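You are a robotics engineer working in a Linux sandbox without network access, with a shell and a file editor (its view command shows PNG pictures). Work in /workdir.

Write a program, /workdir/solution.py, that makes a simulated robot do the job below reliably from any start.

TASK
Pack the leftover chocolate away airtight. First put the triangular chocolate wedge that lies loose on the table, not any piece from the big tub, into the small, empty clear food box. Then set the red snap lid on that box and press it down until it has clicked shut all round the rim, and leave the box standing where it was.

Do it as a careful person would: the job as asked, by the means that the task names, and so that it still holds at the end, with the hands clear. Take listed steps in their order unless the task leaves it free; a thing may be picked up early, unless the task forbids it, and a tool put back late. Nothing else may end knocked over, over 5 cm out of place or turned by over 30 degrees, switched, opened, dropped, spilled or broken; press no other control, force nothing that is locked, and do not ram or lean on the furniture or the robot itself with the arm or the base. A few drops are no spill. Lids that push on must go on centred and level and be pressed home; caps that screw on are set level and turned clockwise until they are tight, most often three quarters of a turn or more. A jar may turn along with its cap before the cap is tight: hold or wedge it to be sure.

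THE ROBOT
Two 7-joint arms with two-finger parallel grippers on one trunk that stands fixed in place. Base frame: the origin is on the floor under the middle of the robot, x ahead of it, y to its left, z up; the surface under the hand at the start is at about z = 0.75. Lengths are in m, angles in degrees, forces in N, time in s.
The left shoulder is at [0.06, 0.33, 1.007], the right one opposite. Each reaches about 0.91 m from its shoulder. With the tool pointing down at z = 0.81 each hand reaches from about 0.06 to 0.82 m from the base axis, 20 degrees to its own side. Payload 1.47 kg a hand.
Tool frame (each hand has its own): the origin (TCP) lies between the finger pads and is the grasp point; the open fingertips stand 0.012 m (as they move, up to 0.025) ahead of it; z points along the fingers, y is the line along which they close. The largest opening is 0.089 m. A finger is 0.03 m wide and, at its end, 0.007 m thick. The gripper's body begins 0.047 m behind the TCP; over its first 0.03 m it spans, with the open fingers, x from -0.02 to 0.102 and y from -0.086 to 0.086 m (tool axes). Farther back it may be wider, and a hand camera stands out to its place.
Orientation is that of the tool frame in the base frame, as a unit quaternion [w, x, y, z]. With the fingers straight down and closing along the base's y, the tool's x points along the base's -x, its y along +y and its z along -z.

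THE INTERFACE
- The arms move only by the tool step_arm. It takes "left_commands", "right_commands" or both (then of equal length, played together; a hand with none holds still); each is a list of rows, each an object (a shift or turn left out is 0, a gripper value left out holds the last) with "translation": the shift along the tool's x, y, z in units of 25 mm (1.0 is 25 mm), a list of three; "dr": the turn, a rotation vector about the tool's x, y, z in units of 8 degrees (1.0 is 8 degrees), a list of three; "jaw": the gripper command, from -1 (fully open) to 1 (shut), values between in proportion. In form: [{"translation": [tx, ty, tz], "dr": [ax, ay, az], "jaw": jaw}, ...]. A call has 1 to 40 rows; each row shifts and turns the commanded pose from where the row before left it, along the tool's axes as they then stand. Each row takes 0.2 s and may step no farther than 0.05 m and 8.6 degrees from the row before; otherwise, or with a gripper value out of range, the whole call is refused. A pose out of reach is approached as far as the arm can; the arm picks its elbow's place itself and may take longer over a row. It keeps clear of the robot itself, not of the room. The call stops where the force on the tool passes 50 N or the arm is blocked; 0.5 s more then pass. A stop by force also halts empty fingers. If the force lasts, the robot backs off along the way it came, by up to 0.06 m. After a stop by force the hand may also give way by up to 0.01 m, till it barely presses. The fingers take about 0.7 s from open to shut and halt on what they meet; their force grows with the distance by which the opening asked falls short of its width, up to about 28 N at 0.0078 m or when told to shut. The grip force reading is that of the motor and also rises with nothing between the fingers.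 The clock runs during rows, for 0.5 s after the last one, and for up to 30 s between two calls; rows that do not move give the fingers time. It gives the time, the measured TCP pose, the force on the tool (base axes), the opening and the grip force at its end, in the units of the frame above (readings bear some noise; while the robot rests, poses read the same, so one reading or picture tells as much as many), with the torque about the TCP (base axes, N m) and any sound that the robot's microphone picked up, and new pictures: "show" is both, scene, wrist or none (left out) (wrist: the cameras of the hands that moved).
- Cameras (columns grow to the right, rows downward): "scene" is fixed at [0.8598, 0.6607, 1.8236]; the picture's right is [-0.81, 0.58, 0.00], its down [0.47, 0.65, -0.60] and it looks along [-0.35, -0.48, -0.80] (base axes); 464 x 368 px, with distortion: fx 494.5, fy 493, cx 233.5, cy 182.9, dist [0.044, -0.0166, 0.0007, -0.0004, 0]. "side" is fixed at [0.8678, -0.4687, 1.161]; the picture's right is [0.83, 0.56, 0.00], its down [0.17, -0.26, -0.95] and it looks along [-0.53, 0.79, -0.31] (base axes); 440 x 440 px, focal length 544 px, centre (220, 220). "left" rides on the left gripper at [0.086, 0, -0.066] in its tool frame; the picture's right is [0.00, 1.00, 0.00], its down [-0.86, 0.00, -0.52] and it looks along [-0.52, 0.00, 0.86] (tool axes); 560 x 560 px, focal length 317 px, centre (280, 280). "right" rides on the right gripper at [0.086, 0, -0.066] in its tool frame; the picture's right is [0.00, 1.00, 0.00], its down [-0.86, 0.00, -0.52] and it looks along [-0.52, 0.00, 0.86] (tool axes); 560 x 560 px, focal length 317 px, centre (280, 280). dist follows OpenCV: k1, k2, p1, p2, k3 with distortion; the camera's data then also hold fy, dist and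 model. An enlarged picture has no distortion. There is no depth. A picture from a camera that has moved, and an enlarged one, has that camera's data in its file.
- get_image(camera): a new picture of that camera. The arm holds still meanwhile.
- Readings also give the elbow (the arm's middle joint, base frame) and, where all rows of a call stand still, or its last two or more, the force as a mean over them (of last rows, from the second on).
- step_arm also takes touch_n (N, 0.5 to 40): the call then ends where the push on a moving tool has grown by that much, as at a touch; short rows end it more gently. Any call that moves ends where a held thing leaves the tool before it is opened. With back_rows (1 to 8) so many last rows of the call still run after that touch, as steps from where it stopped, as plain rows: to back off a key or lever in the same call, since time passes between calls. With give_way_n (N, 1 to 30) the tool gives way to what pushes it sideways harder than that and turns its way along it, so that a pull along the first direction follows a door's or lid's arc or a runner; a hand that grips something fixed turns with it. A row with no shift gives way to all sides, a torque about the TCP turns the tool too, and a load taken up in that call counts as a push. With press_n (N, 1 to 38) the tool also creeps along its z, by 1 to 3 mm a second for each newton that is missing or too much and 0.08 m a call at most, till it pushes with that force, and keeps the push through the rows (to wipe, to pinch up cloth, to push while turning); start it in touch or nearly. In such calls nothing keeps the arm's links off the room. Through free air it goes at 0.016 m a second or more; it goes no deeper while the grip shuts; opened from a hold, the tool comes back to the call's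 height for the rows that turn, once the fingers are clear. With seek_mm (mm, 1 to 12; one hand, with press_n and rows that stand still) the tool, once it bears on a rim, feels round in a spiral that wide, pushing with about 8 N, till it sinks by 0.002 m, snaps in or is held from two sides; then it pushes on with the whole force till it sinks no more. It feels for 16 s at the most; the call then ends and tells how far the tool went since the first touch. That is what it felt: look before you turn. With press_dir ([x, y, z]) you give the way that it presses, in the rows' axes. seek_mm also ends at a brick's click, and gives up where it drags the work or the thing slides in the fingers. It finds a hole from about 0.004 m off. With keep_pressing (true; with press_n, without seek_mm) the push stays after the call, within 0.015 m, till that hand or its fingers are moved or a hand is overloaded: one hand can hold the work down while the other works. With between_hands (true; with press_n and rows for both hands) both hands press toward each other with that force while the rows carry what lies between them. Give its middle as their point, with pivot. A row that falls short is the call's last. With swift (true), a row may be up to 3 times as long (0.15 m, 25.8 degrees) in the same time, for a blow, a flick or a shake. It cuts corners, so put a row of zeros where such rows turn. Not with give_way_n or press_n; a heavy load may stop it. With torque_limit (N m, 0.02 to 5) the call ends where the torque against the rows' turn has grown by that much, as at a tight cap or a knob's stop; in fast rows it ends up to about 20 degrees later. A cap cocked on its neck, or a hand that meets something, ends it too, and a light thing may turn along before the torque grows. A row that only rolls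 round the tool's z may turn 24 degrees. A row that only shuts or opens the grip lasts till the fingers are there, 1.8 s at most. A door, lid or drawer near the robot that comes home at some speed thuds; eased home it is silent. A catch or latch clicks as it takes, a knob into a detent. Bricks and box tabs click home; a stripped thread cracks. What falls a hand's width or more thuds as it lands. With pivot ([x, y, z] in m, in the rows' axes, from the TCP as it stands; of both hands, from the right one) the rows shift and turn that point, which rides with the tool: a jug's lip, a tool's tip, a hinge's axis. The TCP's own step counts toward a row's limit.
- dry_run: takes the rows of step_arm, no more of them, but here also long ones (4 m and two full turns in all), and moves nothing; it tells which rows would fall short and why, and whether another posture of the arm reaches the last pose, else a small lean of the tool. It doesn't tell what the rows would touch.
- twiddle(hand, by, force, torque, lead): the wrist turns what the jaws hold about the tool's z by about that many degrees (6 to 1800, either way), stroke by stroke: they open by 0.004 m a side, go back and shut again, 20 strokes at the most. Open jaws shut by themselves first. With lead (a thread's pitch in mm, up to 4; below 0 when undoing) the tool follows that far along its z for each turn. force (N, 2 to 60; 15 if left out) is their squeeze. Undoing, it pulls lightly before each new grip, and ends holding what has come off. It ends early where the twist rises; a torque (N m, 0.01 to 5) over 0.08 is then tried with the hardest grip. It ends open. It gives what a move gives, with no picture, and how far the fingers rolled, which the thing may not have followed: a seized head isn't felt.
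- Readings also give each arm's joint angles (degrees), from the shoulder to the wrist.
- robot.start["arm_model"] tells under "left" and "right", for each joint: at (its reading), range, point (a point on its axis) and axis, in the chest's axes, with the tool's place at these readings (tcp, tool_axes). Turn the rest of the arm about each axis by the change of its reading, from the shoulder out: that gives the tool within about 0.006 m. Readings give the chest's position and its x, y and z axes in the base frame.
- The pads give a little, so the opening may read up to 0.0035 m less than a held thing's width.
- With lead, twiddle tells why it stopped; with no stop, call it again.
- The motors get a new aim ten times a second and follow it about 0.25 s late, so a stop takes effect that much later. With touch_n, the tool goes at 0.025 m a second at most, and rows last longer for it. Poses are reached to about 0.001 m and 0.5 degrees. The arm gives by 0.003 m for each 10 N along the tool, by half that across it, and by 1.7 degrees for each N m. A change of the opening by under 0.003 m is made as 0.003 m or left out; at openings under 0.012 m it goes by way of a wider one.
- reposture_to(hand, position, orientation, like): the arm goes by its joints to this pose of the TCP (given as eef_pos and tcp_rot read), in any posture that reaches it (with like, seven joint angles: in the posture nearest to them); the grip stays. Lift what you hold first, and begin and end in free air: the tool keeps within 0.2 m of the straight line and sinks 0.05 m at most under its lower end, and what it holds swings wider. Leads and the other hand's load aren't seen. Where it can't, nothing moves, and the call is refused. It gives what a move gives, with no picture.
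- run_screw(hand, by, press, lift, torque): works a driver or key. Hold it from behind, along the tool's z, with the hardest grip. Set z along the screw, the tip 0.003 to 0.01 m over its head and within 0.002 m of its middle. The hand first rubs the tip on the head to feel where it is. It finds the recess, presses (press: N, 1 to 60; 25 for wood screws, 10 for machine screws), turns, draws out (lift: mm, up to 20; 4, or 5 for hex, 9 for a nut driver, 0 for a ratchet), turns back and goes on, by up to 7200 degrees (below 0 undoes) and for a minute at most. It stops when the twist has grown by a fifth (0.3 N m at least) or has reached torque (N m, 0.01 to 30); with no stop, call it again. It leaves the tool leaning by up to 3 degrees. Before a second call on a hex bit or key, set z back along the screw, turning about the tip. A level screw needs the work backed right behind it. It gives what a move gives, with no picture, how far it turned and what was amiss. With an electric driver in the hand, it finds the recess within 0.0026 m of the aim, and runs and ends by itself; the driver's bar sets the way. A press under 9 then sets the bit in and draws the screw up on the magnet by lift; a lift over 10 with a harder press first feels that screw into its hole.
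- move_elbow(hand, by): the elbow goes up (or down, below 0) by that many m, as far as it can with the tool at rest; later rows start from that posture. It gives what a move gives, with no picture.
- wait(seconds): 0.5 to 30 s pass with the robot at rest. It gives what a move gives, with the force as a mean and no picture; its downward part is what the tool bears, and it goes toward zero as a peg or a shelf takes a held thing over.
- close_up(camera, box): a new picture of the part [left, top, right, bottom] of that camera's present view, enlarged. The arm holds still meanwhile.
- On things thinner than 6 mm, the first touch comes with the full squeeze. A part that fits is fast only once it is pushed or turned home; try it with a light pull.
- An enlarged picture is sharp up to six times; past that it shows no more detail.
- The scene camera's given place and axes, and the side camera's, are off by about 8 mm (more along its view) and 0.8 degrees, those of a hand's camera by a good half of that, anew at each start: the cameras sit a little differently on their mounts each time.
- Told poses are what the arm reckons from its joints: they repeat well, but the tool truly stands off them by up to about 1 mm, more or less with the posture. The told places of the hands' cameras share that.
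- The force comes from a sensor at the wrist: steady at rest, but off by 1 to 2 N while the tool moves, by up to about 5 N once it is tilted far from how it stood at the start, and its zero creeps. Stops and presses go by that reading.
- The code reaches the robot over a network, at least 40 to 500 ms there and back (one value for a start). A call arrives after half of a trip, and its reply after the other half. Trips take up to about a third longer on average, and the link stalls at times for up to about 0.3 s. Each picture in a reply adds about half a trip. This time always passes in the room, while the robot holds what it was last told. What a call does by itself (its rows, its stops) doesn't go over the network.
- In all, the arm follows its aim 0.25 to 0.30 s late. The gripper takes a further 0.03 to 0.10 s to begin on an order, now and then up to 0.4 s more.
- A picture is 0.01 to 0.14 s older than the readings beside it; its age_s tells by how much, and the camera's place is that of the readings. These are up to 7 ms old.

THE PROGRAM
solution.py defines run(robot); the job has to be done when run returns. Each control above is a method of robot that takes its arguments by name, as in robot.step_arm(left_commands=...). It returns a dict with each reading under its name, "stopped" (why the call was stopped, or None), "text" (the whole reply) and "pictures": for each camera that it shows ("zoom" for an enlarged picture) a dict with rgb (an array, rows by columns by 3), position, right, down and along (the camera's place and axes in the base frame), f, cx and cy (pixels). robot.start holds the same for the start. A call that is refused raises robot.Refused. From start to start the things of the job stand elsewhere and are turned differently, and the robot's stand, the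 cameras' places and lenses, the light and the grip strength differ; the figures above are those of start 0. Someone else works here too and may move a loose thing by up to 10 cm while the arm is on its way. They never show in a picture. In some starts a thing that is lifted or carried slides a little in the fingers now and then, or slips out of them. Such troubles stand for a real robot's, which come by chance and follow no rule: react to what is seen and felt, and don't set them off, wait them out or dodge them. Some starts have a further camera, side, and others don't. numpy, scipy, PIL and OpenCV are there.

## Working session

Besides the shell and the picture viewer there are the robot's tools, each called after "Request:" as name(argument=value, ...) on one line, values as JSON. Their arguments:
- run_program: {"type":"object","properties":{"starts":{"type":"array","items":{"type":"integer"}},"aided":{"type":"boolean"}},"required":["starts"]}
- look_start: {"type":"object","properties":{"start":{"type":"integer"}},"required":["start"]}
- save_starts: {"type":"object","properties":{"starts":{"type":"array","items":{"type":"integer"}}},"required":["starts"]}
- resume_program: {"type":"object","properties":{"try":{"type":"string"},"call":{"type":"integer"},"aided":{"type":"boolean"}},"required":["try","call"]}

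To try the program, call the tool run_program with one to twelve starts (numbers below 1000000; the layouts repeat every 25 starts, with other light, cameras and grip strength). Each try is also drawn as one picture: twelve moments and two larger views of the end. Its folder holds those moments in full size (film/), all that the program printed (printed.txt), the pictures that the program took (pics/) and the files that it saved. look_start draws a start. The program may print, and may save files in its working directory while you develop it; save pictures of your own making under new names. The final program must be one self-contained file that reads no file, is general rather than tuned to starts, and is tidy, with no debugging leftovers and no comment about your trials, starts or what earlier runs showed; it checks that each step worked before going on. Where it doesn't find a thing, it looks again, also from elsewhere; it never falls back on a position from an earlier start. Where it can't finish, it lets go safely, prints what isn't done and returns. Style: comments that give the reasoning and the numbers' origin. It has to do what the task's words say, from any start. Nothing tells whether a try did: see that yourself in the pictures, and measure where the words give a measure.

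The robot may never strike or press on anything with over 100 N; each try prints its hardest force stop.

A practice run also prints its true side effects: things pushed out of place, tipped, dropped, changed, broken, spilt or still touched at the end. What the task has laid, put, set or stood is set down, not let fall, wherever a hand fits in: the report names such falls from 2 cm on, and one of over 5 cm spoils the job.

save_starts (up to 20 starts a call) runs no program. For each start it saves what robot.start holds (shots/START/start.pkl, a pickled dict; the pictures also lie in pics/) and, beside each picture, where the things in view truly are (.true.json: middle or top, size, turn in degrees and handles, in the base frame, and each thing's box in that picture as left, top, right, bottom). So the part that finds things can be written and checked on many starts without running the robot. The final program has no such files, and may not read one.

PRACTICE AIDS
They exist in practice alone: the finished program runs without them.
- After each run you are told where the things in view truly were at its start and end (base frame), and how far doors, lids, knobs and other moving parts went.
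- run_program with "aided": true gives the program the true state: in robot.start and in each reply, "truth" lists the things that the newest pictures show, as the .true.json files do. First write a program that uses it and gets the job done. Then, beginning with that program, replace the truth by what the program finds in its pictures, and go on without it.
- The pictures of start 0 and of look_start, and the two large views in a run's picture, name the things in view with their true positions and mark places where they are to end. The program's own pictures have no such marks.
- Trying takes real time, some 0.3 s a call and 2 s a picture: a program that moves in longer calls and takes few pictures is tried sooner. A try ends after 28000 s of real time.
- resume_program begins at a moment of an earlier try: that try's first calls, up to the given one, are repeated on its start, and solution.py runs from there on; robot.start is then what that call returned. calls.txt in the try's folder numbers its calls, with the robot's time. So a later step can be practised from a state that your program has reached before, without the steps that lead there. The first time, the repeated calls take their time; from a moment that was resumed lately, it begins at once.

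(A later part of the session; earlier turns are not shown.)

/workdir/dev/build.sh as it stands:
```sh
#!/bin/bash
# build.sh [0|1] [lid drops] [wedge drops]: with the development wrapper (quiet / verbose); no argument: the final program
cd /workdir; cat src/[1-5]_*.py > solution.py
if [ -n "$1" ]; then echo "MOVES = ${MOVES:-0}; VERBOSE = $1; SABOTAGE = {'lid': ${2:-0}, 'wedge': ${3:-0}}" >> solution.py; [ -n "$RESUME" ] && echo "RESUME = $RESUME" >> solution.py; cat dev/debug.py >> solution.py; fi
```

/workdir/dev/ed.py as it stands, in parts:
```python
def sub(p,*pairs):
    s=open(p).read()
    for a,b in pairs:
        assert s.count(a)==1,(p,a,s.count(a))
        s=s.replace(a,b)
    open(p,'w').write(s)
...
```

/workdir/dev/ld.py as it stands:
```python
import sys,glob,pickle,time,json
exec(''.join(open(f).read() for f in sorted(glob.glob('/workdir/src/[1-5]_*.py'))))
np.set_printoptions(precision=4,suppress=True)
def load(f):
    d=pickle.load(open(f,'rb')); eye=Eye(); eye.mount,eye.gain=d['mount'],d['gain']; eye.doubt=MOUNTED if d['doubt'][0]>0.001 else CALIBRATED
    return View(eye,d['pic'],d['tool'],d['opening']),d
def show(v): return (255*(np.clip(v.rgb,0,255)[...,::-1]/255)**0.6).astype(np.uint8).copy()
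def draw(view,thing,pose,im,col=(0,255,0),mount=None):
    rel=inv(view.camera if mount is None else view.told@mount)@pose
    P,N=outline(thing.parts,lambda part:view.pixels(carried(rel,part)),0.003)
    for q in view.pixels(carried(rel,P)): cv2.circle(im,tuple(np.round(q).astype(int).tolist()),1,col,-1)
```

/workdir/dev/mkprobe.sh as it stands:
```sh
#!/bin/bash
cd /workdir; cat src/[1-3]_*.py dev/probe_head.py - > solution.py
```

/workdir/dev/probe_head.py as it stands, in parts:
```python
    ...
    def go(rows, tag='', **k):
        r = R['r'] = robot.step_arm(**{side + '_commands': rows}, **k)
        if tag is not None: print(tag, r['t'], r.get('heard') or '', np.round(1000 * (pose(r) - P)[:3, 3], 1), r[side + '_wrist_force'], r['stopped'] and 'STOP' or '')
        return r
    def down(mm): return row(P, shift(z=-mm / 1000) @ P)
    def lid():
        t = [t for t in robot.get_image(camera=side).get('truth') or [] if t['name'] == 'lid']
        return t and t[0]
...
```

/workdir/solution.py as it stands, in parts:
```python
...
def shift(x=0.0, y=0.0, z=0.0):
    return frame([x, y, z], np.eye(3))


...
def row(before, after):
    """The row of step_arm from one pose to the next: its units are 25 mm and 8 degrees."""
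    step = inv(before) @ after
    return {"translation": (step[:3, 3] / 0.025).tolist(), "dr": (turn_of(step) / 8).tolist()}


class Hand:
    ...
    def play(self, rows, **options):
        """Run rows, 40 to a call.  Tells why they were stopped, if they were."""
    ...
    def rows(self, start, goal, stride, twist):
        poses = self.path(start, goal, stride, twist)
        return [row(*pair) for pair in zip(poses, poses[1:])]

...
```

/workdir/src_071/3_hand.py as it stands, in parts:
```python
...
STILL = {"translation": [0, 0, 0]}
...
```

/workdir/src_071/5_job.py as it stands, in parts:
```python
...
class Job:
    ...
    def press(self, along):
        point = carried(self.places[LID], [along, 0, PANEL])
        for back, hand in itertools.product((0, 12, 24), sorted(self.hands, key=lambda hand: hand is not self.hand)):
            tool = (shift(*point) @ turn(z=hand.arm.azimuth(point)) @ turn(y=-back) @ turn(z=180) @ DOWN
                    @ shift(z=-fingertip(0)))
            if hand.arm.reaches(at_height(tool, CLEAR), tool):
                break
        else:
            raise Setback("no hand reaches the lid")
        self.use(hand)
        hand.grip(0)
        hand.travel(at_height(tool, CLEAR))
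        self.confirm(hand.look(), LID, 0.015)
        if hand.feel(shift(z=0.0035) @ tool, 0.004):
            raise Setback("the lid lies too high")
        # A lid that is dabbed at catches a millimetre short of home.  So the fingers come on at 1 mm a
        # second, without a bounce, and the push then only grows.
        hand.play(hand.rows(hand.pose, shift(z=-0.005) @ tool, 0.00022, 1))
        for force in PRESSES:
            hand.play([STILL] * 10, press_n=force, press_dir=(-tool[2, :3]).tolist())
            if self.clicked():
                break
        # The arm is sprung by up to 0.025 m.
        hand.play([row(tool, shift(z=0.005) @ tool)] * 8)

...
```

```bash
cd /workdir && cat dev/probe_head.py && cat dev/tdrop.py && cat dev/ends.py && ls
```

```text
def run(robot):
    s = robot.start
    side = min(("left", "right"), key=lambda k: s[k + "_eef_pos"][2])
    def pose(r):
        w, x, y, z = r[side + "_tcp_rot"]
        return frame(r[side + "_eef_pos"], Rotation.from_quat([x, y, z, w]).as_matrix())
    P = pose(s); R = {}
    def go(rows, tag='', **k):
        r = R['r'] = robot.step_arm(**{side + '_commands': rows}, **k)
        if tag is not None: print(tag, r['t'], r.get('heard') or '', np.round(1000 * (pose(r) - P)[:3, 3], 1), r[side + '_wrist_force'], r['stopped'] and 'STOP' or '')
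        return r
    def down(mm): return row(P, shift(z=-mm / 1000) @ P)
    def lid():
        t = [t for t in robot.get_image(camera=side).get('truth') or [] if t['name'] == 'lid']
        return t and t[0]
    experiment(go, down, lid, P, robot, side)
    go([down(-5)] * 8, None)
    print('final', lid()['centre'])
    H = shift(0.35, 0.5 if side == 'left' else -0.5, 1.05) @ turn(z=180) @ DOWN
    go([down(-20)] * 5, None)
    x, y, z, w = Rotation.from_matrix(H[:3, :3]).as_quat().tolist()
    robot.reposture_to(hand=side, position=H[:3, 3].tolist(), orientation=[w, x, y, z])
    robot.get_image(camera=side)
exec(open('/workdir/dev/ld.py').read())
import multiprocessing as mp
def view(f,eye):
    j=json.load(open(f[:-3]+'json')); j=j.get('camera',j) if isinstance(j.get('camera'),dict) else j
    pic={k:np.array(j[k]) if isinstance(j[k],list) else j[k] for k in ('position','right','down','along','f','cx','cy')}; pic['rgb']=cv2.imread(f)[...,::-1]
    cam=frame(pic['position'],Rotation.from_matrix(np.c_[pic['right'],pic['down'],pic['along']]).as_matrix())
    return View(eye,pic,cam@inv(CAMERA),0.0 if eye.shut else 0.024)
def one(d):
    fs=sorted(glob.glob(d+'/pics/*.png')); eye=Eye(); eye.doubt=CALIBRATED; out=[]
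    side=fs[-1].split('_')[-1]; eye.balanced(cv2.imread([f for f in fs if f.endswith(side)][1])[...,::-1])
    for f in fs[-5:]:
        eye.shut=f!=fs[-5]; v=view(f,eye)
        if not out:
            cam=v.camera; ray=cam[:3,:3]@[0,-np.tan(np.radians(8)),1]; mid=cam[:3,3]+ray*(0.819-cam[2,3])/ray[2]
            s=locate(v,LID,mid,0.05,floor=TABLE+SEATED)
        else: s=fit([v],LID,out[-1],FREE,0.008)
        out.append(s.pose)
    z=np.array([carried(p,[0,0,0.02])[2] for p in out])*1000
    return f"{d[5:]} {fs[-5].split('_')[-1][0]}{side[0]} drop {z[0]-z[4]:.2f}  close {z[1]-z[2]:.2f} {z[1]-z[3]:.2f}"
ds=sorted(sum((glob.glob(f'runs/{n}_start*') for n in sys.argv[1:]),[]))
with mp.Pool(2) as p: print('\n'.join(p.map(one,ds)))
import sys,glob,cv2,numpy as np
ims=[]
for d in sorted(sum((glob.glob(f'runs/{n}_start*') for n in sys.argv[1:]),[])):
    im=cv2.imread(sorted(glob.glob(d+'/film/*.png'))[-1]); last=cv2.imread(sorted(glob.glob(d+'/pics/*.png'))[-1])
    a=cv2.resize(im,(448,280),interpolation=cv2.INTER_AREA)[:,40:408]; b=cv2.resize(last[60:420,100:460],(280,280),interpolation=cv2.INTER_AREA)
    t=np.hstack([a,b]); cv2.putText(t,d[5:],(4,16),0,0.55,(0,255,255),2); ims.append(t)
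if len(ims)%2: ims.append(ims[0]*0)
cv2.imwrite('view/a.png',np.vstack([np.hstack(ims[i:i+2]) for i in range(0,len(ims),2)]))
dev
final_064.py
final_071.py
pics
runs
shots
solution.py
src
src_030
src_039
src_044
src_052
src_059
src_060
src_071
start0
view
```

```bash
cd /workdir && cat src/1_base.py && cat src/3_*.py
```

```text
"""Put the loose chocolate wedge into the small clear box, then snap the red lid shut on it.

The three things are found by fitting their outlines to pictures from the hand cameras.  The lid's
skirt has only half a millimetre of play on the box, while a hand camera sits several millimetres
off its told place, so each hand first calibrates its camera on a thing of known shape.  Every step
is checked by sight or touch; one that did not work is begun again from a fresh look.

Poses are 4 x 4 matrices in the base frame; lengths are in m, angles in degrees, forces in N.
"""
import itertools
from collections import namedtuple

import cv2
import numpy as np
from numpy.linalg import inv, norm
from scipy.ndimage import gaussian_filter1d
from scipy.spatial.transform import Rotation


class Setback(Exception):
    """A step did not go as planned and has to be begun again."""


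class Slip(Setback):
    """A thing has left the fingers, at about this pose."""

    def __init__(self, thing, pose):
        super().__init__(f"the {thing.name} slipped out of the fingers")
        self.thing, self.pose = thing, pose


# ---------------------------------------------------------------------------------------- geometry

def frame(position, axes):
    pose = np.eye(4)
    pose[:3, :3], pose[:3, 3] = axes, position
    return pose


def shift(x=0.0, y=0.0, z=0.0):
    return frame([x, y, z], np.eye(3))


def turn(x=0.0, y=0.0, z=0.0):
    return frame([0, 0, 0], Rotation.from_rotvec([x, y, z], degrees=True).as_matrix())


def nudge(six):
    """The pose for a small shift and rotation vector."""
    return shift(*six[:3]) @ turn(*six[3:])


def carried(pose, points):
    return np.asarray(points) @ pose[:3, :3].T + pose[:3, 3]


def turn_of(pose):
    return Rotation.from_matrix(pose[:3, :3]).as_rotvec(degrees=True)


def bearing(vector):
    return np.degrees(np.arctan2(vector[1], vector[0]))


def slant(pose):
    """How far the pose's z axis is off the upward vertical."""
    return np.degrees(np.arccos(np.clip(pose[2, 2], -1, 1)))


def apart(a, b):
    """The level distance between two poses."""
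    return norm(a[:2, 3] - b[:2, 3])


def rounded_loop(length, width, radius, z):
    """Points round a rectangle with round corners; length and width are half sizes."""
    angles = np.radians([corner + step for corner in range(0, 360, 90) for step in np.linspace(0, 90, 13)])
    signs = np.repeat([(1, 1), (-1, 1), (-1, -1), (1, -1)], 13, axis=0)
    points = signs * [length - radius, width - radius] + radius * np.c_[np.cos(angles), np.sin(angles)]
    return np.c_[points, np.full(len(points), z)]


def block(xs, ys, zs):
    return np.array(list(itertools.product(xs, ys, zs)))


# --------------------------------------------------------------------------------------- the robot

TABLE = 0.75                          # height of the table top, from the robot's description
DOWN = np.diag([-1.0, 1, -1, 1])      # the tool with its fingers straight down
FULL_OPENING = 0.089
# The hand camera in the tool frame, as described: its columns are the picture's right, down and view.
CAMERA = shift(0.086, 0, -0.066) @ turn(y=-31.2) @ turn(z=90)
# Things are framed 8 degrees above the picture's middle, where the fingers do not hide them.
GAZE = 23.0
# Standard deviations (shift, rotation) of a hand camera's true place: as mounted, after calibration,
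# and from one arm posture to the next.
MOUNTED = np.array([0.005, 0.005, 0.010, 0.5, 0.5, 0.5])
CALIBRATED = np.array([0.0002, 0.0002, 0.0003, 0.03, 0.03, 0.03])
POSTURE = np.array([0.0003, 0.0003, 0.0003, 0.05, 0.05, 0.05])
# Points on the gripper's body, as described, and on the wrist behind it.
PALM = block(np.linspace(-0.02, 0.102, 5), np.linspace(-0.086, 0.086, 7), (-0.047, -0.06))
WRIST = block((-0.045, 0, 0.045), (-0.045, 0, 0.045), (-0.1, -0.14, -0.18, -0.22))


def fingertip(opening):
    """How far the fingertips stand ahead of the TCP: they swing on an arc (gauged on the table top)."""
    return np.interp(opening, [0, 0.015, 0.03, 0.05, 0.07, 0.089],
                     [0.0243, 0.0253, 0.0252, 0.0230, 0.0187, 0.0123])


def finger_corners(opening):
    """The fingers as convex parts in the tool frame: 0.03 wide, and thickening from tip to knuckle."""
    tip, inner = fingertip(opening), opening / 2
    levels = [block((-0.016, 0.016), (inner, inner + thick), [tip - back])
              for back, thick in ((0, 0.008), (0.02, 0.012), (0.047, 0.018), (0.062, 0.034))]
    return [np.vstack(pair) * [1, side, 1] for side in (1, -1) for pair in zip(levels, levels[1:])]


# -------------------------------------------------------------------------------------- the things
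# Each thing's frame has its origin in the middle of its footprint.  The sizes were measured by fitting
# these very shapes to enlarged pictures taken from several sides and distances.

RIM = 0.061                           # height of the box
RIM_SIZE = (0.0810, 0.0451, 0.0263)   # half length, half width and corner radius of its rim
LID_SIZE = (0.0847, 0.0489, 0.0301)   # the same of the lid
SKIRT_FOOT = 0.010                    # the lid stands on a tab at each end; its skirt begins this high
LID_TOP = 0.027                       # top of the lid's raised border
PANEL = 0.0233                        # top of the sunken panel within the border
WEDGE_CORNERS = np.array([(-0.0137, 0.0363), (-0.0184, -0.0302), (0.0323, -0.0062)])   # its lower face
WEDGE_TAPER = 0.91                    # the upper face is this much smaller
WEDGE_THICKNESS = 0.023
# How far a fit may take a thing from its first guess (standard deviations along and about x, y, z).
STANDING = np.array([0.02, 0.02, 0.0001, 0.01, 0.01, 10])
FREE = np.array([0.02, 0.02, 0.01, 5, 5, 10])


def band(size, low, high, top):
    """An upright band with a shoulder of 1.4 mm at its top, as both the rim and the lid have."""
    return np.vstack([rounded_loop(*size, low), rounded_loop(*size, high),
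                      rounded_loop(*(np.array(size) - 0.0014), top)])


def between(value, low, high, soft):
    return np.clip(np.minimum(value - low, high - value) / soft + 0.5, 0, 1)


def tints(rgb):
    """Red over green and green over blue, as shares of the brightness."""
    total = rgb.sum(-1) + 10
    return (rgb[..., 0] - rgb[..., 1]) / total, (rgb[..., 1] - rgb[..., 2]) / total


def falling(profiles):
    """How fast a level falls, per pixel, along profiles that are sampled every half pixel."""
    return -2 * gaussian_filter1d(profiles, 1.5, axis=1, order=1)


class Thing:
    """What the eye needs to know of a thing.

    parts: its convex parts.  level: a measure of colour that falls at its outline.  colour: how well
    a colour suits it, from 0 to 1.  rests, yaws, tile: the poses tried in a search, and the patch
    over which its silhouette keeps its shape.  roughness: how closely its edge follows the model."""
    rests, yaws, tile, roughness, freedom = [np.eye(4)], range(0, 180, 4), 0.3, 0.00025, STANDING

    def step(self, fall):
        """How strong an edge is, given the fall of the level across it."""
        return fall[..., 0]

    def edge(self, profiles):
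        return self.step(falling(self.level(profiles)))

    def suits(self, near, middle, deep):
        """Whether the colours 2.5, 6 and 9 mm within the outline are right."""
        return self.colour(deep)


class Box(Thing):
    """Clear plastic: its 5 mm wide rim shows as a whitish band on any dark or coloured ground."""
    name, size, top = "box", RIM_SIZE, RIM
    parts = [band(RIM_SIZE, 0.0576, 0.0596, RIM)]

    def level(self, rgb):
        return rgb.min(-1, keepdims=True)

    def colour(self, rgb):
        red, yellow = tints(rgb)
        return between(red, -0.2, 0.16, 0.06) * between(yellow, -0.35, 0.14, 0.06)

    def suits(self, near, middle, deep):
        """Within the rim it gets darker again, even where the wall beyond looks as white."""
        return self.colour(near) * (near.min(-1) > 1.03 * np.minimum(middle, deep).min(-1))


class Lid(Thing):
    """Pure red: green and blue are equally low, unlike in the orange table top."""
    name, size, top, freedom = "lid", LID_SIZE, LID_TOP, FREE
    parts = [band(LID_SIZE, 0.0104, 0.0248, LID_TOP)] + [
        block((end * 0.082, end * 0.0846), (-0.025, 0.025), (0, 0.02)) for end in (1, -1)]
    rests = [np.eye(4), shift(z=LID_TOP) @ turn(x=180)]

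    def level(self, rgb):
        return rgb[..., :1] - rgb[..., 1:2] - np.abs(rgb[..., 1:2] - rgb[..., 2:])

    def edge(self, profiles):
        """An edge with more red beyond it is only a step from light to shade."""
        return super().edge(profiles) * (1 - 0.9 * np.roll(self.colour(profiles), -5, axis=1))

    def colour(self, rgb):
        red, yellow = tints(rgb)
        return between(red, 0.16, 1, 0.08) * between(yellow, -0.06, 0.09, 0.04)


def wedge_sides():
    """For each flank of the wedge: its outward normal, its distance from the middle, the far corner."""
    for i in range(3):
        first, second, far = np.roll(WEDGE_CORNERS, -i, axis=0)
        along = (second - first) / norm(second - first)
        outward = np.array([along[1], -along[0]])
        yield outward, first @ outward, far


class Wedge(Thing):
    """Tan on its faces and brown on its broken flanks, which are uneven by a millimetre."""
    name, top = "wedge", WEDGE_THICKNESS
    parts = [np.r_[np.c_[WEDGE_CORNERS, np.zeros(3)], np.c_[WEDGE_TAPER * WEDGE_CORNERS, np.full(3, top)]]]
    # It lies on a face; after a fall it may lie on the other face or stand on a flank.
    rests = [np.eye(4), shift(z=WEDGE_THICKNESS) @ turn(x=180)] + [
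        shift(z=distance) @ turn(y=90) @ turn(z=-bearing(outward)) @ shift(z=-WEDGE_THICKNESS / 2)
        for outward, distance, _ in wedge_sides()]
    yaws, tile, roughness = range(0, 360, 8), 0.06, 0.0008

    def level(self, rgb):
        """Hue counts for more than brightness, which differs between its own faces."""
        return np.stack([300 * tint for tint in tints(rgb)] + [5 * np.sqrt(rgb.sum(-1))], axis=-1)

    def step(self, fall):
        """The ground may be lighter or darker, so any step in colour counts."""
        return norm(fall, axis=-1)

    def edge(self, profiles):
        tan = self.colour(profiles)
        return super().edge(profiles) * np.roll(tan, 4, axis=1) * (2.5 - 1.8 * np.roll(tan, -4, axis=1))

    def colour(self, rgb):
        red, yellow = tints(rgb)
        return between(red, 0.04, 0.24, 0.04) * between(yellow, 0.02, 0.15, 0.04)

    def suits(self, near, middle, deep):
        """Next to its sharp corners, the deep samples fall beyond the far side."""
        return np.maximum(self.colour(near), self.colour(deep))


BOX, LID, WEDGE = Box(), Lid(), Wedge()


def foot(thing, place):
    """The height of the thing's lowest point."""
    return carried(place, np.vstack(thing.parts))[:, 2].min()


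def lifted(thing, place, height):
    """The thing's pose straight over `place`, with its foot at that height."""
    return shift(z=height - foot(thing, place)) @ place


def gap_to(thing, pose, points):
    """The least level distance of those points that are low enough to meet the box or the lid."""
    local = carried(inv(pose), points)
    length, width, radius = thing.size
    beyond = np.abs(local[local[:, 2] < thing.top + 0.004, :2]) - [length - radius, width - radius]
    return np.min(norm(np.maximum(beyond, 0), axis=1) - radius, initial=1.0)




# ------------------------------------------------------------------------------------------ moving

CLEAR = TABLE + 0.13      # with the TCP this high, the fingertips pass 0.04 over the closed box
STILL = {"translation": [0, 0, 0]}

Load = namedtuple("Load", "thing pose width")   # what a hand holds, where in the tool frame, how wide


class Arm:
    """One arm's geometry, to tell beforehand whether a pose is within easy reach."""

    def __init__(self, start, side):
        model = start["arm_model"][side]
        chest = frame(start["chest position"], np.transpose(start["chest axes"]))
        axes = np.array(model["axis"]) @ chest[:3, :3].T
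        self.axes, self.points = axes / norm(axes, axis=1, keepdims=True), carried(chest, model["point"])
        self.rest, self.limits = np.radians(model["at"]), np.radians(model["range"])
        self.tool = chest @ frame(model["tcp"], Rotation.from_matrix(np.transpose(model["tool_axes"])).as_matrix())
        self.shoulder = self.points[0]

    def azimuth(self, point):
        return bearing(point - self.shoulder)

    def attitude(self, pose):
        """The tool's tilt from straight down (a rotation vector) and its yaw.

        The last joint cannot pass the place where the camera faces the shoulder, so the yaw is counted
        from there: between two such yaws the wrist always turns the permitted way round."""
        axis = np.cross([0, 0, -1], pose[:3, 2])
        tilt = axis / max(norm(axis), 1e-9) * (180 - slant(pose))
        yaw, azimuth = bearing((turn(*-tilt) @ pose @ DOWN)[:3, 0]), self.azimuth(pose[:3, 3])
        return np.r_[tilt, azimuth + (yaw - azimuth) % 360]

    def forward(self, joints):
        """The tool's pose and the joints' points and axes at these joint angles."""
        moved, points, axes = np.eye(4), [], []
        rotations = Rotation.from_rotvec(self.axes * (joints - self.rest)[:, None]).as_matrix()
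        for point, axis, rotation in zip(self.points, self.axes, rotations):
            points.append(carried(moved, point))
            axes.append(moved[:3, :3] @ axis)
            moved = moved @ frame(point - rotation @ point, rotation)
        return moved @ self.tool, np.array(points), np.array(axes)

    def posture(self, pose):
        """Joint angles for the pose with the elbow up, or None if the elbow would be within 20 degrees
        of straight or the last joint within 20 degrees of its stop."""
        sense, azimuth = np.sign(self.axes[0, 2]), self.azimuth(pose[:3, 3])
        roll = self.attitude(pose)[3] - azimuth - 180
        joints = np.radians([sense * azimuth, 23, 0, 110, 0, 86, -sense * roll])
        for _ in range(30):
            tool, points, axes = self.forward(joints)
            # Damped least squares; a radian counts as 0.3 m, and the upper arm is kept untwisted.
            error = np.r_[pose[:3, 3] - tool[:3, 3], 0.3 * np.radians(turn_of(pose @ inv(tool))), -0.02 * joints[2]]
            slope = np.vstack([np.cross(axes, tool[:3, 3] - points).T, 0.3 * axes.T, 0.02 * np.eye(7)[2]])
            step = np.linalg.solve(slope.T @ slope + 1e-4 * np.eye(7), slope.T @ error)
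            joints = np.clip(joints + step / max(1, np.abs(step).max() / 0.3), *self.limits.T)
            if np.abs(step).max() < 0.002:
                break
        joints = np.degrees(joints)
        easy = norm(error[:6]) < 0.001 and joints[3] > 20 and abs(joints[6]) < 155 and abs(roll) < 155
        return joints if easy else None

    def reaches(self, *poses):
        return all(self.posture(pose) is not None for pose in poses)


def at_height(pose, z):
    return shift(z=z - pose[2, 3]) @ pose


def row(before, after):
    """The row of step_arm from one pose to the next: its units are 25 mm and 8 degrees."""
    step = inv(before) @ after
    return {"translation": (step[:3, 3] / 0.025).tolist(), "dr": (turn_of(step) / 8).tolist()}


class Hand:
    """One hand with its arm and camera."""

    def __init__(self, robot, side):
        self.robot, self.side, self.arm, self.eye = robot, side, Arm(robot.start, side), Eye()
        self.load, self.clicked, self.unwound = None, False, False
        # It waits out at its own side, clear of the other arm's work.
        self.home = shift(0.35, np.copysign(0.5, self.arm.shoulder[1]), TABLE + 0.3) @ turn(z=180) @ DOWN
        self.note(robot.start)

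    def note(self, reply):
        """Take over the readings of a reply."""
        w, x, y, z = reply[f"{self.side}_tcp_rot"]
        self.pose = frame(reply[f"{self.side}_eef_pos"], Rotation.from_quat([x, y, z, w]).as_matrix())
        self.opening = reply[f"{self.side}_gripper_width"]
        self.clicked |= "snap" in str(reply.get("heard"))
        return reply

    def play(self, rows, **options):
        """Run rows, 40 to a call.  Tells why they were stopped, if they were."""
        stopped = None
        for first in range(0, len(rows), 40):
            commands = {f"{self.side}_commands": rows[first:first + 40]}
            stopped = self.note(self.robot.step_arm(**commands, **options))["stopped"]
            if stopped:
                break
        if self.load and (self.opening < self.load.width / 2 - 0.002 or "left the tool" in str(stopped)):
            load, self.load = self.load, None
            raise Slip(load.thing, self.pose @ load.pose)
        return stopped

    def path(self, start, goal, stride, twist):
        """Tool poses along a straight line.

        A load turns about its own middle and takes its tilt round with it, so that a level one stays
        level; its lowest point keeps to a straight course."""
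        pivot = shift(*self.load.pose[:3, 3]) if self.load else np.eye(4)
        ends = np.array([np.r_[(pose @ pivot)[:3, 3], self.arm.attitude(pose)] for pose in (start, goal)])
        if self.load:
            ends[:, 3:6] = [carried(turn(z=-end[6]), end[3:6]) for end in ends]
        change = ends[1] - ends[0]
        count = int(max(norm(change[:3]) / stride, (norm(change[3:6]) + abs(change[6])) / twist)) + 1
        ways = np.linspace(*ends, count + 1)
        if not self.load:
            return [shift(*way[:3]) @ turn(*way[3:6]) @ turn(z=way[6]) @ DOWN for way in ways]
        thing, held, _ = self.load
        heights = np.linspace(foot(thing, start @ held), foot(thing, goal @ held), count + 1)
        return [lifted(thing, shift(*way[:3]) @ turn(z=way[6]) @ turn(*way[3:6]) @ DOWN @ inv(pivot) @ held, height)
                @ inv(held) for way, height in zip(ways, heights)]

    def rows(self, start, goal, stride, twist):
        poses = self.path(start, goal, stride, twist)
        return [row(*pair) for pair in zip(poses, poses[1:])]

    def move(self, goal, stride=None, via=()):
        """Go to the goal in straight lines through free air, gently if loaded.  A row of rest at each
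        corner lets the arm, which follows 0.25 s late, come round it."""
        usual, twist = (0.022, 6) if self.load else (0.035, 7.5)
        for stops in ([*via, goal], [goal]):
            stopped = self.play([step for leg in zip([self.pose] + stops, stops)
                                 for step in self.rows(*leg, stride or usual, twist) + [STILL]])
            if stopped:
                raise Setback(f"the {self.side} hand was stopped: {stopped}")
            if norm((inv(goal) @ self.pose)[:3, 3]) < 0.003 and norm(turn_of(inv(goal) @ self.pose)) < 1.5:
                return
        # Its posture has drifted against a limit; the next empty journey sets it anew.
        self.unwound = False
        raise Setback(f"the {self.side} hand fell short")

    def rise(self):
        if self.pose[2, 3] < CLEAR - 0.005:
            self.move(at_height(self.pose, CLEAR), 0.012)

    def travel(self, goal):
        """Take the empty hand to the goal, over all that stands on the table."""
        self.rise()
        if not self.unwound:
            self.unwind()
        self.move(at_height(goal, max(goal[2, 3], CLEAR)))
        if goal[2, 3] < CLEAR - 0.002 and self.feel(goal, 0.004):
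            raise Setback(f"the {self.side} hand met something on its way down")

    def unwind(self):
        """Go home by the joints, to the posture from which all planned poses are reached."""
        x, y, z, w = Rotation.from_matrix(self.home[:3, :3]).as_quat().tolist()
        self.unwound = True
        if self.pose[2, 3] < self.home[2, 3] - 0.1:
            self.move(shift(*(self.pose[:3, 3] + self.home[:3, 3]) / 2) @ frame([0, 0, 0], self.pose[:3, :3]))
        try:
            self.note(self.robot.reposture_to(hand=self.side, position=self.home[:3, 3].tolist(),
                                              orientation=[w, x, y, z], like=self.arm.posture(self.home).tolist()))
        except self.robot.Refused:
            self.move(self.home)

    def park(self):
        if not self.unwound or norm(self.pose - self.home) > 0.02:
            self.travel(self.home)

    def feel(self, goal, stride=0.002, twist=0.5):
        """Creep to the goal till the hand meets 2 N.  Tells whether it met something.

        The arm gives by 2 mm under that force, so a sure touch needs a goal well beyond it."""
        for _ in range(4):
            before = self.pose
            if not self.play(self.rows(self.pose, goal, stride, twist), touch_n=2):
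                return False
            # The moving sensor errs by as much: only a second stop in the same place is a touch.
            if norm((inv(before) @ self.pose)[:3, 3]) < 0.001:
                break
        return True

    def ease_off(self):
        """Draw back till just out of touch; the first millimetres may only take the spring out of the arm."""
        touch = self.pose
        for _ in range(3):
            self.move(self.pose @ shift(z=-0.001))
            if (inv(self.pose) @ touch)[2, 3] > 0.0005:
                break

    def grip(self, *openings):
        """Bring the fingers to these openings in turn, with a short rest at each."""
        jaws = np.clip(1 - 2 * np.array(openings) / FULL_OPENING, -1, 1).tolist()
        self.play([step for jaw in jaws for step in ({"jaw": jaw}, STILL)])

    def viewpoint(self, target, distance, spin=180, lean=0):
        """A pose that frames the target from that distance, or None.

        With spin 180 the camera is on the hand's outer side; with lean 0 it looks straight down.  Where
        that is out of reach, the whole view is tipped back toward the shoulder."""
        for back in (0, 10, 20, 30, 40):
            pose = (shift(*target) @ turn(z=self.arm.azimuth(target)) @ turn(y=-back) @ turn(z=spin) @ turn(y=-lean)
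                    @ shift(z=distance) @ DOWN @ turn(y=GAZE) @ shift(*-CAMERA[:3, 3]))
            if pose[2, 3] > CLEAR and self.arm.reaches(pose):
                return pose
        return None

    def look(self, target=None, radius=0.0):
        """A picture; enlarged to show `radius` round the target, if one is given."""
        if target is None:
            picture = self.robot.get_image(camera=self.side)["pictures"][self.side]
        else:
            lens = self.robot.start["pictures"][self.side]
            local, size = carried(inv(self.pose @ CAMERA), target), np.array(lens["rgb"].shape[1::-1])
            half = min(lens["f"] * radius / local[2], size.min() / 2)
            middle = np.clip([lens["cx"], lens["cy"]] + lens["f"] * local[:2] / local[2], half, size - half)
            box = np.r_[middle - half, middle + half].astype(int).tolist()
            picture = self.robot.close_up(camera=self.side, box=box)["pictures"]["zoom"]
        return View(self.eye, picture, self.pose, self.opening)
```

```bash
cd /workdir && dev/mkprobe.sh <<'EOF'
def experiment(go, down, lid, P, robot, side):
    print('before', lid()['centre'])
    go([down(-8.5), STILL], 'up')
    go([down(20)] + [STILL] * 3, 'stroke')
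    go([STILL] * 5, 'hold')
    print('after', lid()['centre'])
    go([STILL] * 10, 'press', press_n=22, press_dir=(-P[2, :3]).tolist())
EOF
ls runs | tail -30
```

```text
071_start2019
071_start2020
071_start2021
071_start2022
071_start2023
071_start2024
072_start2025
072_start2026
072_start2027
072_start2028
072_start2029
072_start2030
072_start2031
072_start2032
073_start2033
073_start2034
073_start2035
073_start2036
073_start2037
073_start2038
073_start2039
073_start2040
074_start2026
075_start2024
076_start1003
077_start2026
078_start1003
079_start2026
080_start2026
081_start1003
```

Request:
resume_program(try="071_start2016", call=83, aided=true)

```text
start 2016: the program ran to its end; ended at 215 s after 11 calls; force stops 0; side effects: none; picture: runs/082_start2016/film.png
truly, at the start (base frame, m): chocolate wedge middle [0.765, 0.42, 0.761], turned -65.0 degrees; food box middle [0.667, 0.127, 0.78], turned -163.0 degrees; lid middle [0.65, -0.102, 0.768], turned -90.0 degrees
truly, at the end (base frame, m): chocolate wedge middle [0.661, 0.116, 0.765], turned -87.0 degrees; food box middle [0.667, 0.126, 0.78], turned -162.0 degrees
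truly, parts that move: gas knob turns from 0 (shut) to 170 (open) degrees: 0 at the start, 0 to 0 on the way, 0 at the end; cartridge lever slides from 0 (shut) to 34 (open) mm: 34 at the start, 34 to 34 on the way, 34 at the end; cartridge cover turns from 0 (shut) to 100 (open) degrees: -0 at the start, -0 to -0 on the way, -0 at the end
before [0.666, 0.127, 0.811]
up 199.3  [-0.1  0.   8.4] [0.5, 0.1, 0.1] 
stroke 201.0 snap [ 0.7 -0.6 -5.3] [-1.0, 0.4, 7.9] 
hold 203.0  [ 0.8 -0.6 -5.3] [-0.8, -0.1, 7.9] 
after [0.667, 0.126, 0.809]
press 206.7  [ 1.7 -0.7 -6.1] [-6.3, 2.3, 21.3] 
final [0.667, 0.126, 0.809]
```

```bash
cd /workdir && dev/mkprobe.sh <<'EOF'
def experiment(go, down, lid, P, robot, side):
    go([down(-8.5), STILL], 'up')
    go([down(11)] * 2 + [STILL] * 3, 'stroke')
    print('after', lid()['centre'])
    go([STILL] * 10, 'press', press_n=22, press_dir=(-P[2, :3]).tolist())
EOF
```

```text
(no output)
```

Request:
resume_program(try="072_start2026", call=66, aided=true)

```text
start 2026: the program ran to its end; ended at 149 s after 9 calls; force stops 0; side effects: none; picture: runs/083_start2026/film.png
truly, at the start (base frame, m): chocolate wedge middle [0.627, 0.454, 0.761], turned -30.0 degrees; food box middle [0.594, 0.235, 0.78], turned 159.0 degrees; lid middle [0.6, -0.104, 0.768], turned -90.0 degrees
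truly, at the end (base frame, m): chocolate wedge middle [0.607, 0.239, 0.765], turned 53.0 degrees; food box middle [0.595, 0.236, 0.78], turned 159.0 degrees; lid middle [0.595, 0.236, 0.809], turned -21.0 degrees
truly, parts that move: gas knob turns from 0 (shut) to 170 (open) degrees: 0 at the start, 0 to 0 on the way, 0 at the end; cartridge lever slides from 0 (shut) to 34 (open) mm: 34 at the start, 34 to 34 on the way, 34 at the end
up 138.3  [-0.1 -0.2  8.8] [0.2, 0.6, -0.1] 
stroke 140.0 snap [ 0.7 -0.4 -6.1] [-3.0, 0.6, 11.5] 
after [0.594, 0.235, 0.809]
press 142.8  [ 1.8 -0.9 -6.5] [-7.4, 1.8, 21.3] 
final [0.595, 0.236, 0.809]
```

Request:
resume_program(try="064_start1003", call=74, aided=true)

```text
start 1003: the program ran to its end; ended at 186 s after 9 calls; force stops 0; side effects: none; picture: runs/084_start1003/film.png
truly, at the start (base frame, m): chocolate wedge middle [0.715, 0.282, 0.761], turned 116.0 degrees; food box middle [0.707, -0.056, 0.78], turned -82.0 degrees; lid middle [0.544, -0.2, 0.768], turned -90.0 degrees
truly, at the end (base frame, m): chocolate wedge middle [0.698, -0.047, 0.765], turned 163.0 degrees; food box middle [0.709, -0.055, 0.78], turned -82.0 degrees
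truly, parts that move: cartridge lever slides from 0 (shut) to 34 (open) mm: 34 at the start, 34 to 34 on the way, 34 at the end; gas knob turns from 0 (shut) to 170 (open) degrees: 0 at the start, 0 to 0 on the way, 0 at the end
up 172.0  [-0.3  0.7  8.5] [-0.2, 0.1, -0.2] 
stroke 173.8 snap [ 0.3  0.7 -4.2] [-4.0, -1.1, 11.7] 
after [0.709, -0.055, 0.809]
press 177.2  [ 0.8  0.9 -4.4] [-5.0, -2.3, 21.9] 
final [0.709, -0.055, 0.809]
```

```bash
cd /workdir && cat > /tmp/e.py <<'EOF'
exec(open('dev/ed.py').read())
sub('src/5_job.py', ('''        # A lid that is dabbed at catches a millimetre short of home.  So the fingers come on at 1 mm a
        # second, without a bounce, and the push then only grows.
        hand.play(hand.rows(hand.pose, shift(z=-0.005) @ tool, 0.00022, 1))
''', '''        # A lid that is only dabbed at may catch short of home, and a creeping arm dabs, as it moves in
        # jerks.  So the fingers draw back and push through in one stroke, which the arm's spring takes up:
        # at 0.003 m for each 10 N, the 0.009 m beyond the panel come to 30 N at the most.
        drawn, through = shift(z=0.012) @ tool, shift(z=-0.009) @ tool
        hand.play([row(hand.pose, drawn), STILL, row(drawn, through), STILL])
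'''))
EOF
python /tmp/e.py && dev/build.sh && diff final_071.py solution.py; python -m pyflakes solution.py 2>&1 | head
```

```text
1330,1332c1330,1334
<         # A lid that is dabbed at catches a millimetre short of home.  So the fingers come on at 1 mm a
<         # second, without a bounce, and the push then only grows.
<         hand.play(hand.rows(hand.pose, shift(z=-0.005) @ tool, 0.00022, 1))
---
>         # A lid that is only dabbed at may catch short of home, and a creeping arm dabs, as it moves in
>         # jerks.  So the fingers draw back and push through in one stroke, which the arm's spring takes up:
>         # at 0.003 m for each 10 N, the 0.009 m beyond the panel come to 30 N at the most.
>         drawn, through = shift(z=0.012) @ tool, shift(z=-0.009) @ tool
>         hand.play([row(hand.pose, drawn), STILL, row(drawn, through), STILL])
python3.13: No module named pyflakes
```

Request:
run_program(starts=[3000,3001,3002,3003,3004,3005,3006,3007])

```text
start 3000: the program ran to its end; ended at 343 s after 149 calls; force stops 1, the hardest at 50 N; side effects: none; picture: runs/085_start3000/film.png
truly, at the start (base frame, m): chocolate wedge middle [0.698, 0.156, 0.761], turned 20.0 degrees; food box middle [0.519, 0.143, 0.78], turned -170.0 degrees; lid middle [0.6, -0.023, 0.768], turned -90.0 degrees
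truly, at the end (base frame, m): chocolate wedge middle [0.529, 0.146, 0.765], turned 85.0 degrees; food box middle [0.521, 0.141, 0.78], turned -170.0 degrees
truly, parts that move: gas knob turns from 0 (shut) to 170 (open) degrees: 0 at the start, 0 to 0 on the way, 0 at the end; cartridge lever slides from 0 (shut) to 34 (open) mm: 34 at the start, 34 to 34 on the way, 34 at the end
Setback: the lid slipped out of the fingers.
Setback: the lid slipped out of the fingers.
Done: the wedge is in the box and the lid has clicked shut.

start 3001: the program ran to its end; ended at 205 s after 91 calls; force stops 0; side effects: none; picture: runs/085_start3001/film.png
truly, at the start (base frame, m): chocolate wedge middle [0.627, 0.454, 0.761], turned -30.0 degrees; food box middle [0.594, 0.235, 0.78], turned 159.0 degrees; lid middle [0.6, -0.104, 0.768], turned -90.0 degrees
truly, at the end (base frame, m): chocolate wedge middle [0.608, 0.238, 0.765], turned 54.0 degrees; food box middle [0.597, 0.235, 0.78], turned 159.0 degrees; lid middle [0.597, 0.235, 0.809], turned -21.0 degrees
truly, parts that move: gas knob turns from 0 (shut) to 170 (open) degrees: 0 at the start, 0 to 0 on the way, 0 at the end; cartridge lever slides from 0 (shut) to 34 (open) mm: 34 at the start, 34 to 34 on the way, 34 at the end; cartridge cover turns from 0 (shut) to 100 (open) degrees: -0 at the start, -0 to -0 on the way, -0 at the end
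Done: the wedge is in the box and the lid has clicked shut.

start 3002: the program ran to its end; ended at 349 s after 100 calls; force stops 0; side effects: none; picture: runs/085_start3002/film.png
truly, at the start (base frame, m): chocolate wedge middle [0.568, 0.103, 0.761], turned 140.0 degrees; food box middle [0.699, 0.049, 0.78], turned 118.0 degrees; lid middle [0.687, -0.2, 0.768], turned -90.0 degrees
truly, at the end (base frame, m): chocolate wedge middle [0.691, 0.054, 0.765], turned -168.0 degrees; food box middle [0.699, 0.049, 0.78], turned 118.0 degrees
truly, parts that move: cartridge lever slides from 0 (shut) to 34 (open) mm: 34 at the start, 34 to 34 on the way, 34 at the end
Setback: the lid slipped out of the fingers.
Setback: the lid slipped out of the fingers.
Setback: no hand can bring the lid to the box.
Setback: no hand can bring the lid to the box.
Setback: no hand can bring the lid to the box.
Setback: no hand can bring the lid to the box.
Not done: the wedge is in the box, but the lid is not snapped shut on it.

start 3003: the program ran to its end; ended at 203 s after 97 calls; force stops 0; side effects: none; picture: runs/085_start3003/film.png
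truly, at the start (base frame, m): chocolate wedge middle [0.715, 0.282, 0.761], turned 116.0 degrees; food box middle [0.707, -0.056, 0.78], turned -82.0 degrees; lid middle [0.544, -0.2, 0.768], turned -90.0 degrees
truly, at the end (base frame, m): chocolate wedge middle [0.699, -0.048, 0.765], turned 163.0 degrees; food box middle [0.71, -0.057, 0.78], turned -83.0 degrees
truly, parts that move: cartridge lever slides from 0 (shut) to 34 (open) mm: 34 at the start, 34 to 34 on the way, 34 at the end; gas knob turns from 0 (shut) to 170 (open) degrees: 0 at the start, 0 to 0 on the way, 0 at the end; cartridge cover turns from 0 (shut) to 100 (open) degrees: -0 at the start, -0 to -0 on the way, -0 at the end; kitchen scale tare button slides from 0 (shut) to 2 (open) mm: -0 at the start, -0 to -0 on the way, -0 at the end
Done: the wedge is in the box and the lid has clicked shut.

start 3004: the program ran to its end; ended at 175 s after 89 calls; force stops 0; side effects: none; picture: runs/085_start3004/film.png
truly, at the start (base frame, m): chocolate wedge middle [0.661, 0.259, 0.761], turned 143.0 degrees; food box middle [0.517, 0.192, 0.78], turned -81.0 degrees; lid middle [0.6, -0.086, 0.768], turned -90.0 degrees
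truly, at the end (base frame, m): chocolate wedge middle [0.516, 0.199, 0.765], turned 174.0 degrees; food box middle [0.522, 0.191, 0.78], turned -81.0 degrees; lid middle [0.522, 0.191, 0.809], turned -81.0 degrees
Done: the wedge is in the box and the lid has clicked shut.

start 3005: the program ran to its end; ended at 225 s after 123 calls; force stops 0; side effects: none; picture: runs/085_start3005/film.png
truly, at the start (base frame, m): chocolate wedge middle [0.697, 0.175, 0.761], turned 101.0 degrees; food box middle [0.516, 0.154, 0.78], turned -151.0 degrees; lid middle [0.6, -0.037, 0.768], turned -90.0 degrees
truly, at the end (base frame, m): chocolate wedge middle [0.524, 0.162, 0.765], turned 104.0 degrees; food box middle [0.519, 0.154, 0.78], turned -152.0 degrees
Setback: the lid slipped out of the fingers.
Setback: the lid slipped out of the fingers.
Done: the wedge is in the box and the lid has clicked shut.

start 3006: the program ran to its end; ended at 208 s after 96 calls; force stops 0; side effects: none; picture: runs/085_start3006/film.png
truly, at the start (base frame, m): chocolate wedge middle [0.666, 0.241, 0.761], turned 172.0 degrees; food box middle [0.553, 0.087, 0.78], turned 171.0 degrees; lid middle [0.55, -0.174, 0.768], turned -90.0 degrees
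truly, at the end (base frame, m): chocolate wedge middle [0.546, 0.088, 0.765], turned -115.0 degrees; food box middle [0.554, 0.091, 0.78], turned 171.0 degrees
truly, parts that move: kitchen scale tare button slides from 0 (shut) to 2 (open) mm: -0 at the start, -0 to -0 on the way, -0 at the end; cartridge lever slides from 0 (shut) to 34 (open) mm: 34 at the start, 34 to 34 on the way, 34 at the end
Done: the wedge is in the box and the lid has clicked shut.

start 3007: the program ran to its end; ended at 218 s after 96 calls; force stops 0; side effects: none; picture: runs/085_start3007/film.png
truly, at the start (base frame, m): chocolate wedge middle [0.677, 0.218, 0.761], turned -1.0 degrees; food box middle [0.524, 0.045, 0.78], turned 93.0 degrees; lid middle [0.495, -0.2, 0.768], turned -90.0 degrees
truly, at the end (base frame, m): chocolate wedge middle [0.535, 0.037, 0.765], turned -12.0 degrees; food box middle [0.527, 0.046, 0.78], turned 93.0 degrees
Done: the wedge is in the box and the lid has clicked shut.
```

```bash
cd /workdir && grep -n -i "force\|stop" runs/085_start3000/calls.txt | head -20; echo; tail -42 runs/085_start3002/calls.txt | cut -c1-220; ls runs/085_start3002/pics | tail -30
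```

```text
59 139.3 s step_arm
60 139.5 s get_image
61 141.9 s step_arm
62 146.3 s step_arm
63 149.0 s step_arm
64 149.2 s get_image
65 152.2 s step_arm
66 155.2 s step_arm
67 156.7 s step_arm
68 157.9 s step_arm
69 158.2 s get_image
70 161.3 s step_arm
71 166.9 s step_arm
72 168.1 s step_arm
73 171.9 s step_arm
74 172.1 s get_image
75 202.8 s step_arm
76 203.2 s get_image
77 237.9 s step_arm
78 239.1 s step_arm
79 242.7 s step_arm
80 242.9 s get_image
81 276.6 s step_arm
82 276.9 s get_image
83 279.6 s step_arm
84 281.9 s step_arm
85 282.2 s get_image
86 284.9 s step_arm
87 288.7 s step_arm
88 289.0 s get_image
89 293.4 s step_arm
90 297.7 s step_arm
91 298.0 s get_image
92 302.7 s step_arm
93 305.2 s step_arm
94 305.5 s get_image
95 308.7 s step_arm
96 312.1 s step_arm
97 312.4 s get_image
98 315.6 s step_arm
99 315.9 s get_image
100 348.6 s step_arm
071_right.json
071_right.png
077_right.json
077_right.png
079_right.json
079_right.png
084_right.json
084_right.png
090_right.json
090_right.png
097_right.json
097_right.png
100_right.json
100_right.png
105_left.json
105_left.png
108_left.json
108_left.png
111_right.json
111_right.png
114_left.json
114_left.png
118_right.json
118_right.png
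121_left.json
121_left.png
125_right.json
125_right.png
127_right.json
127_right.png
```

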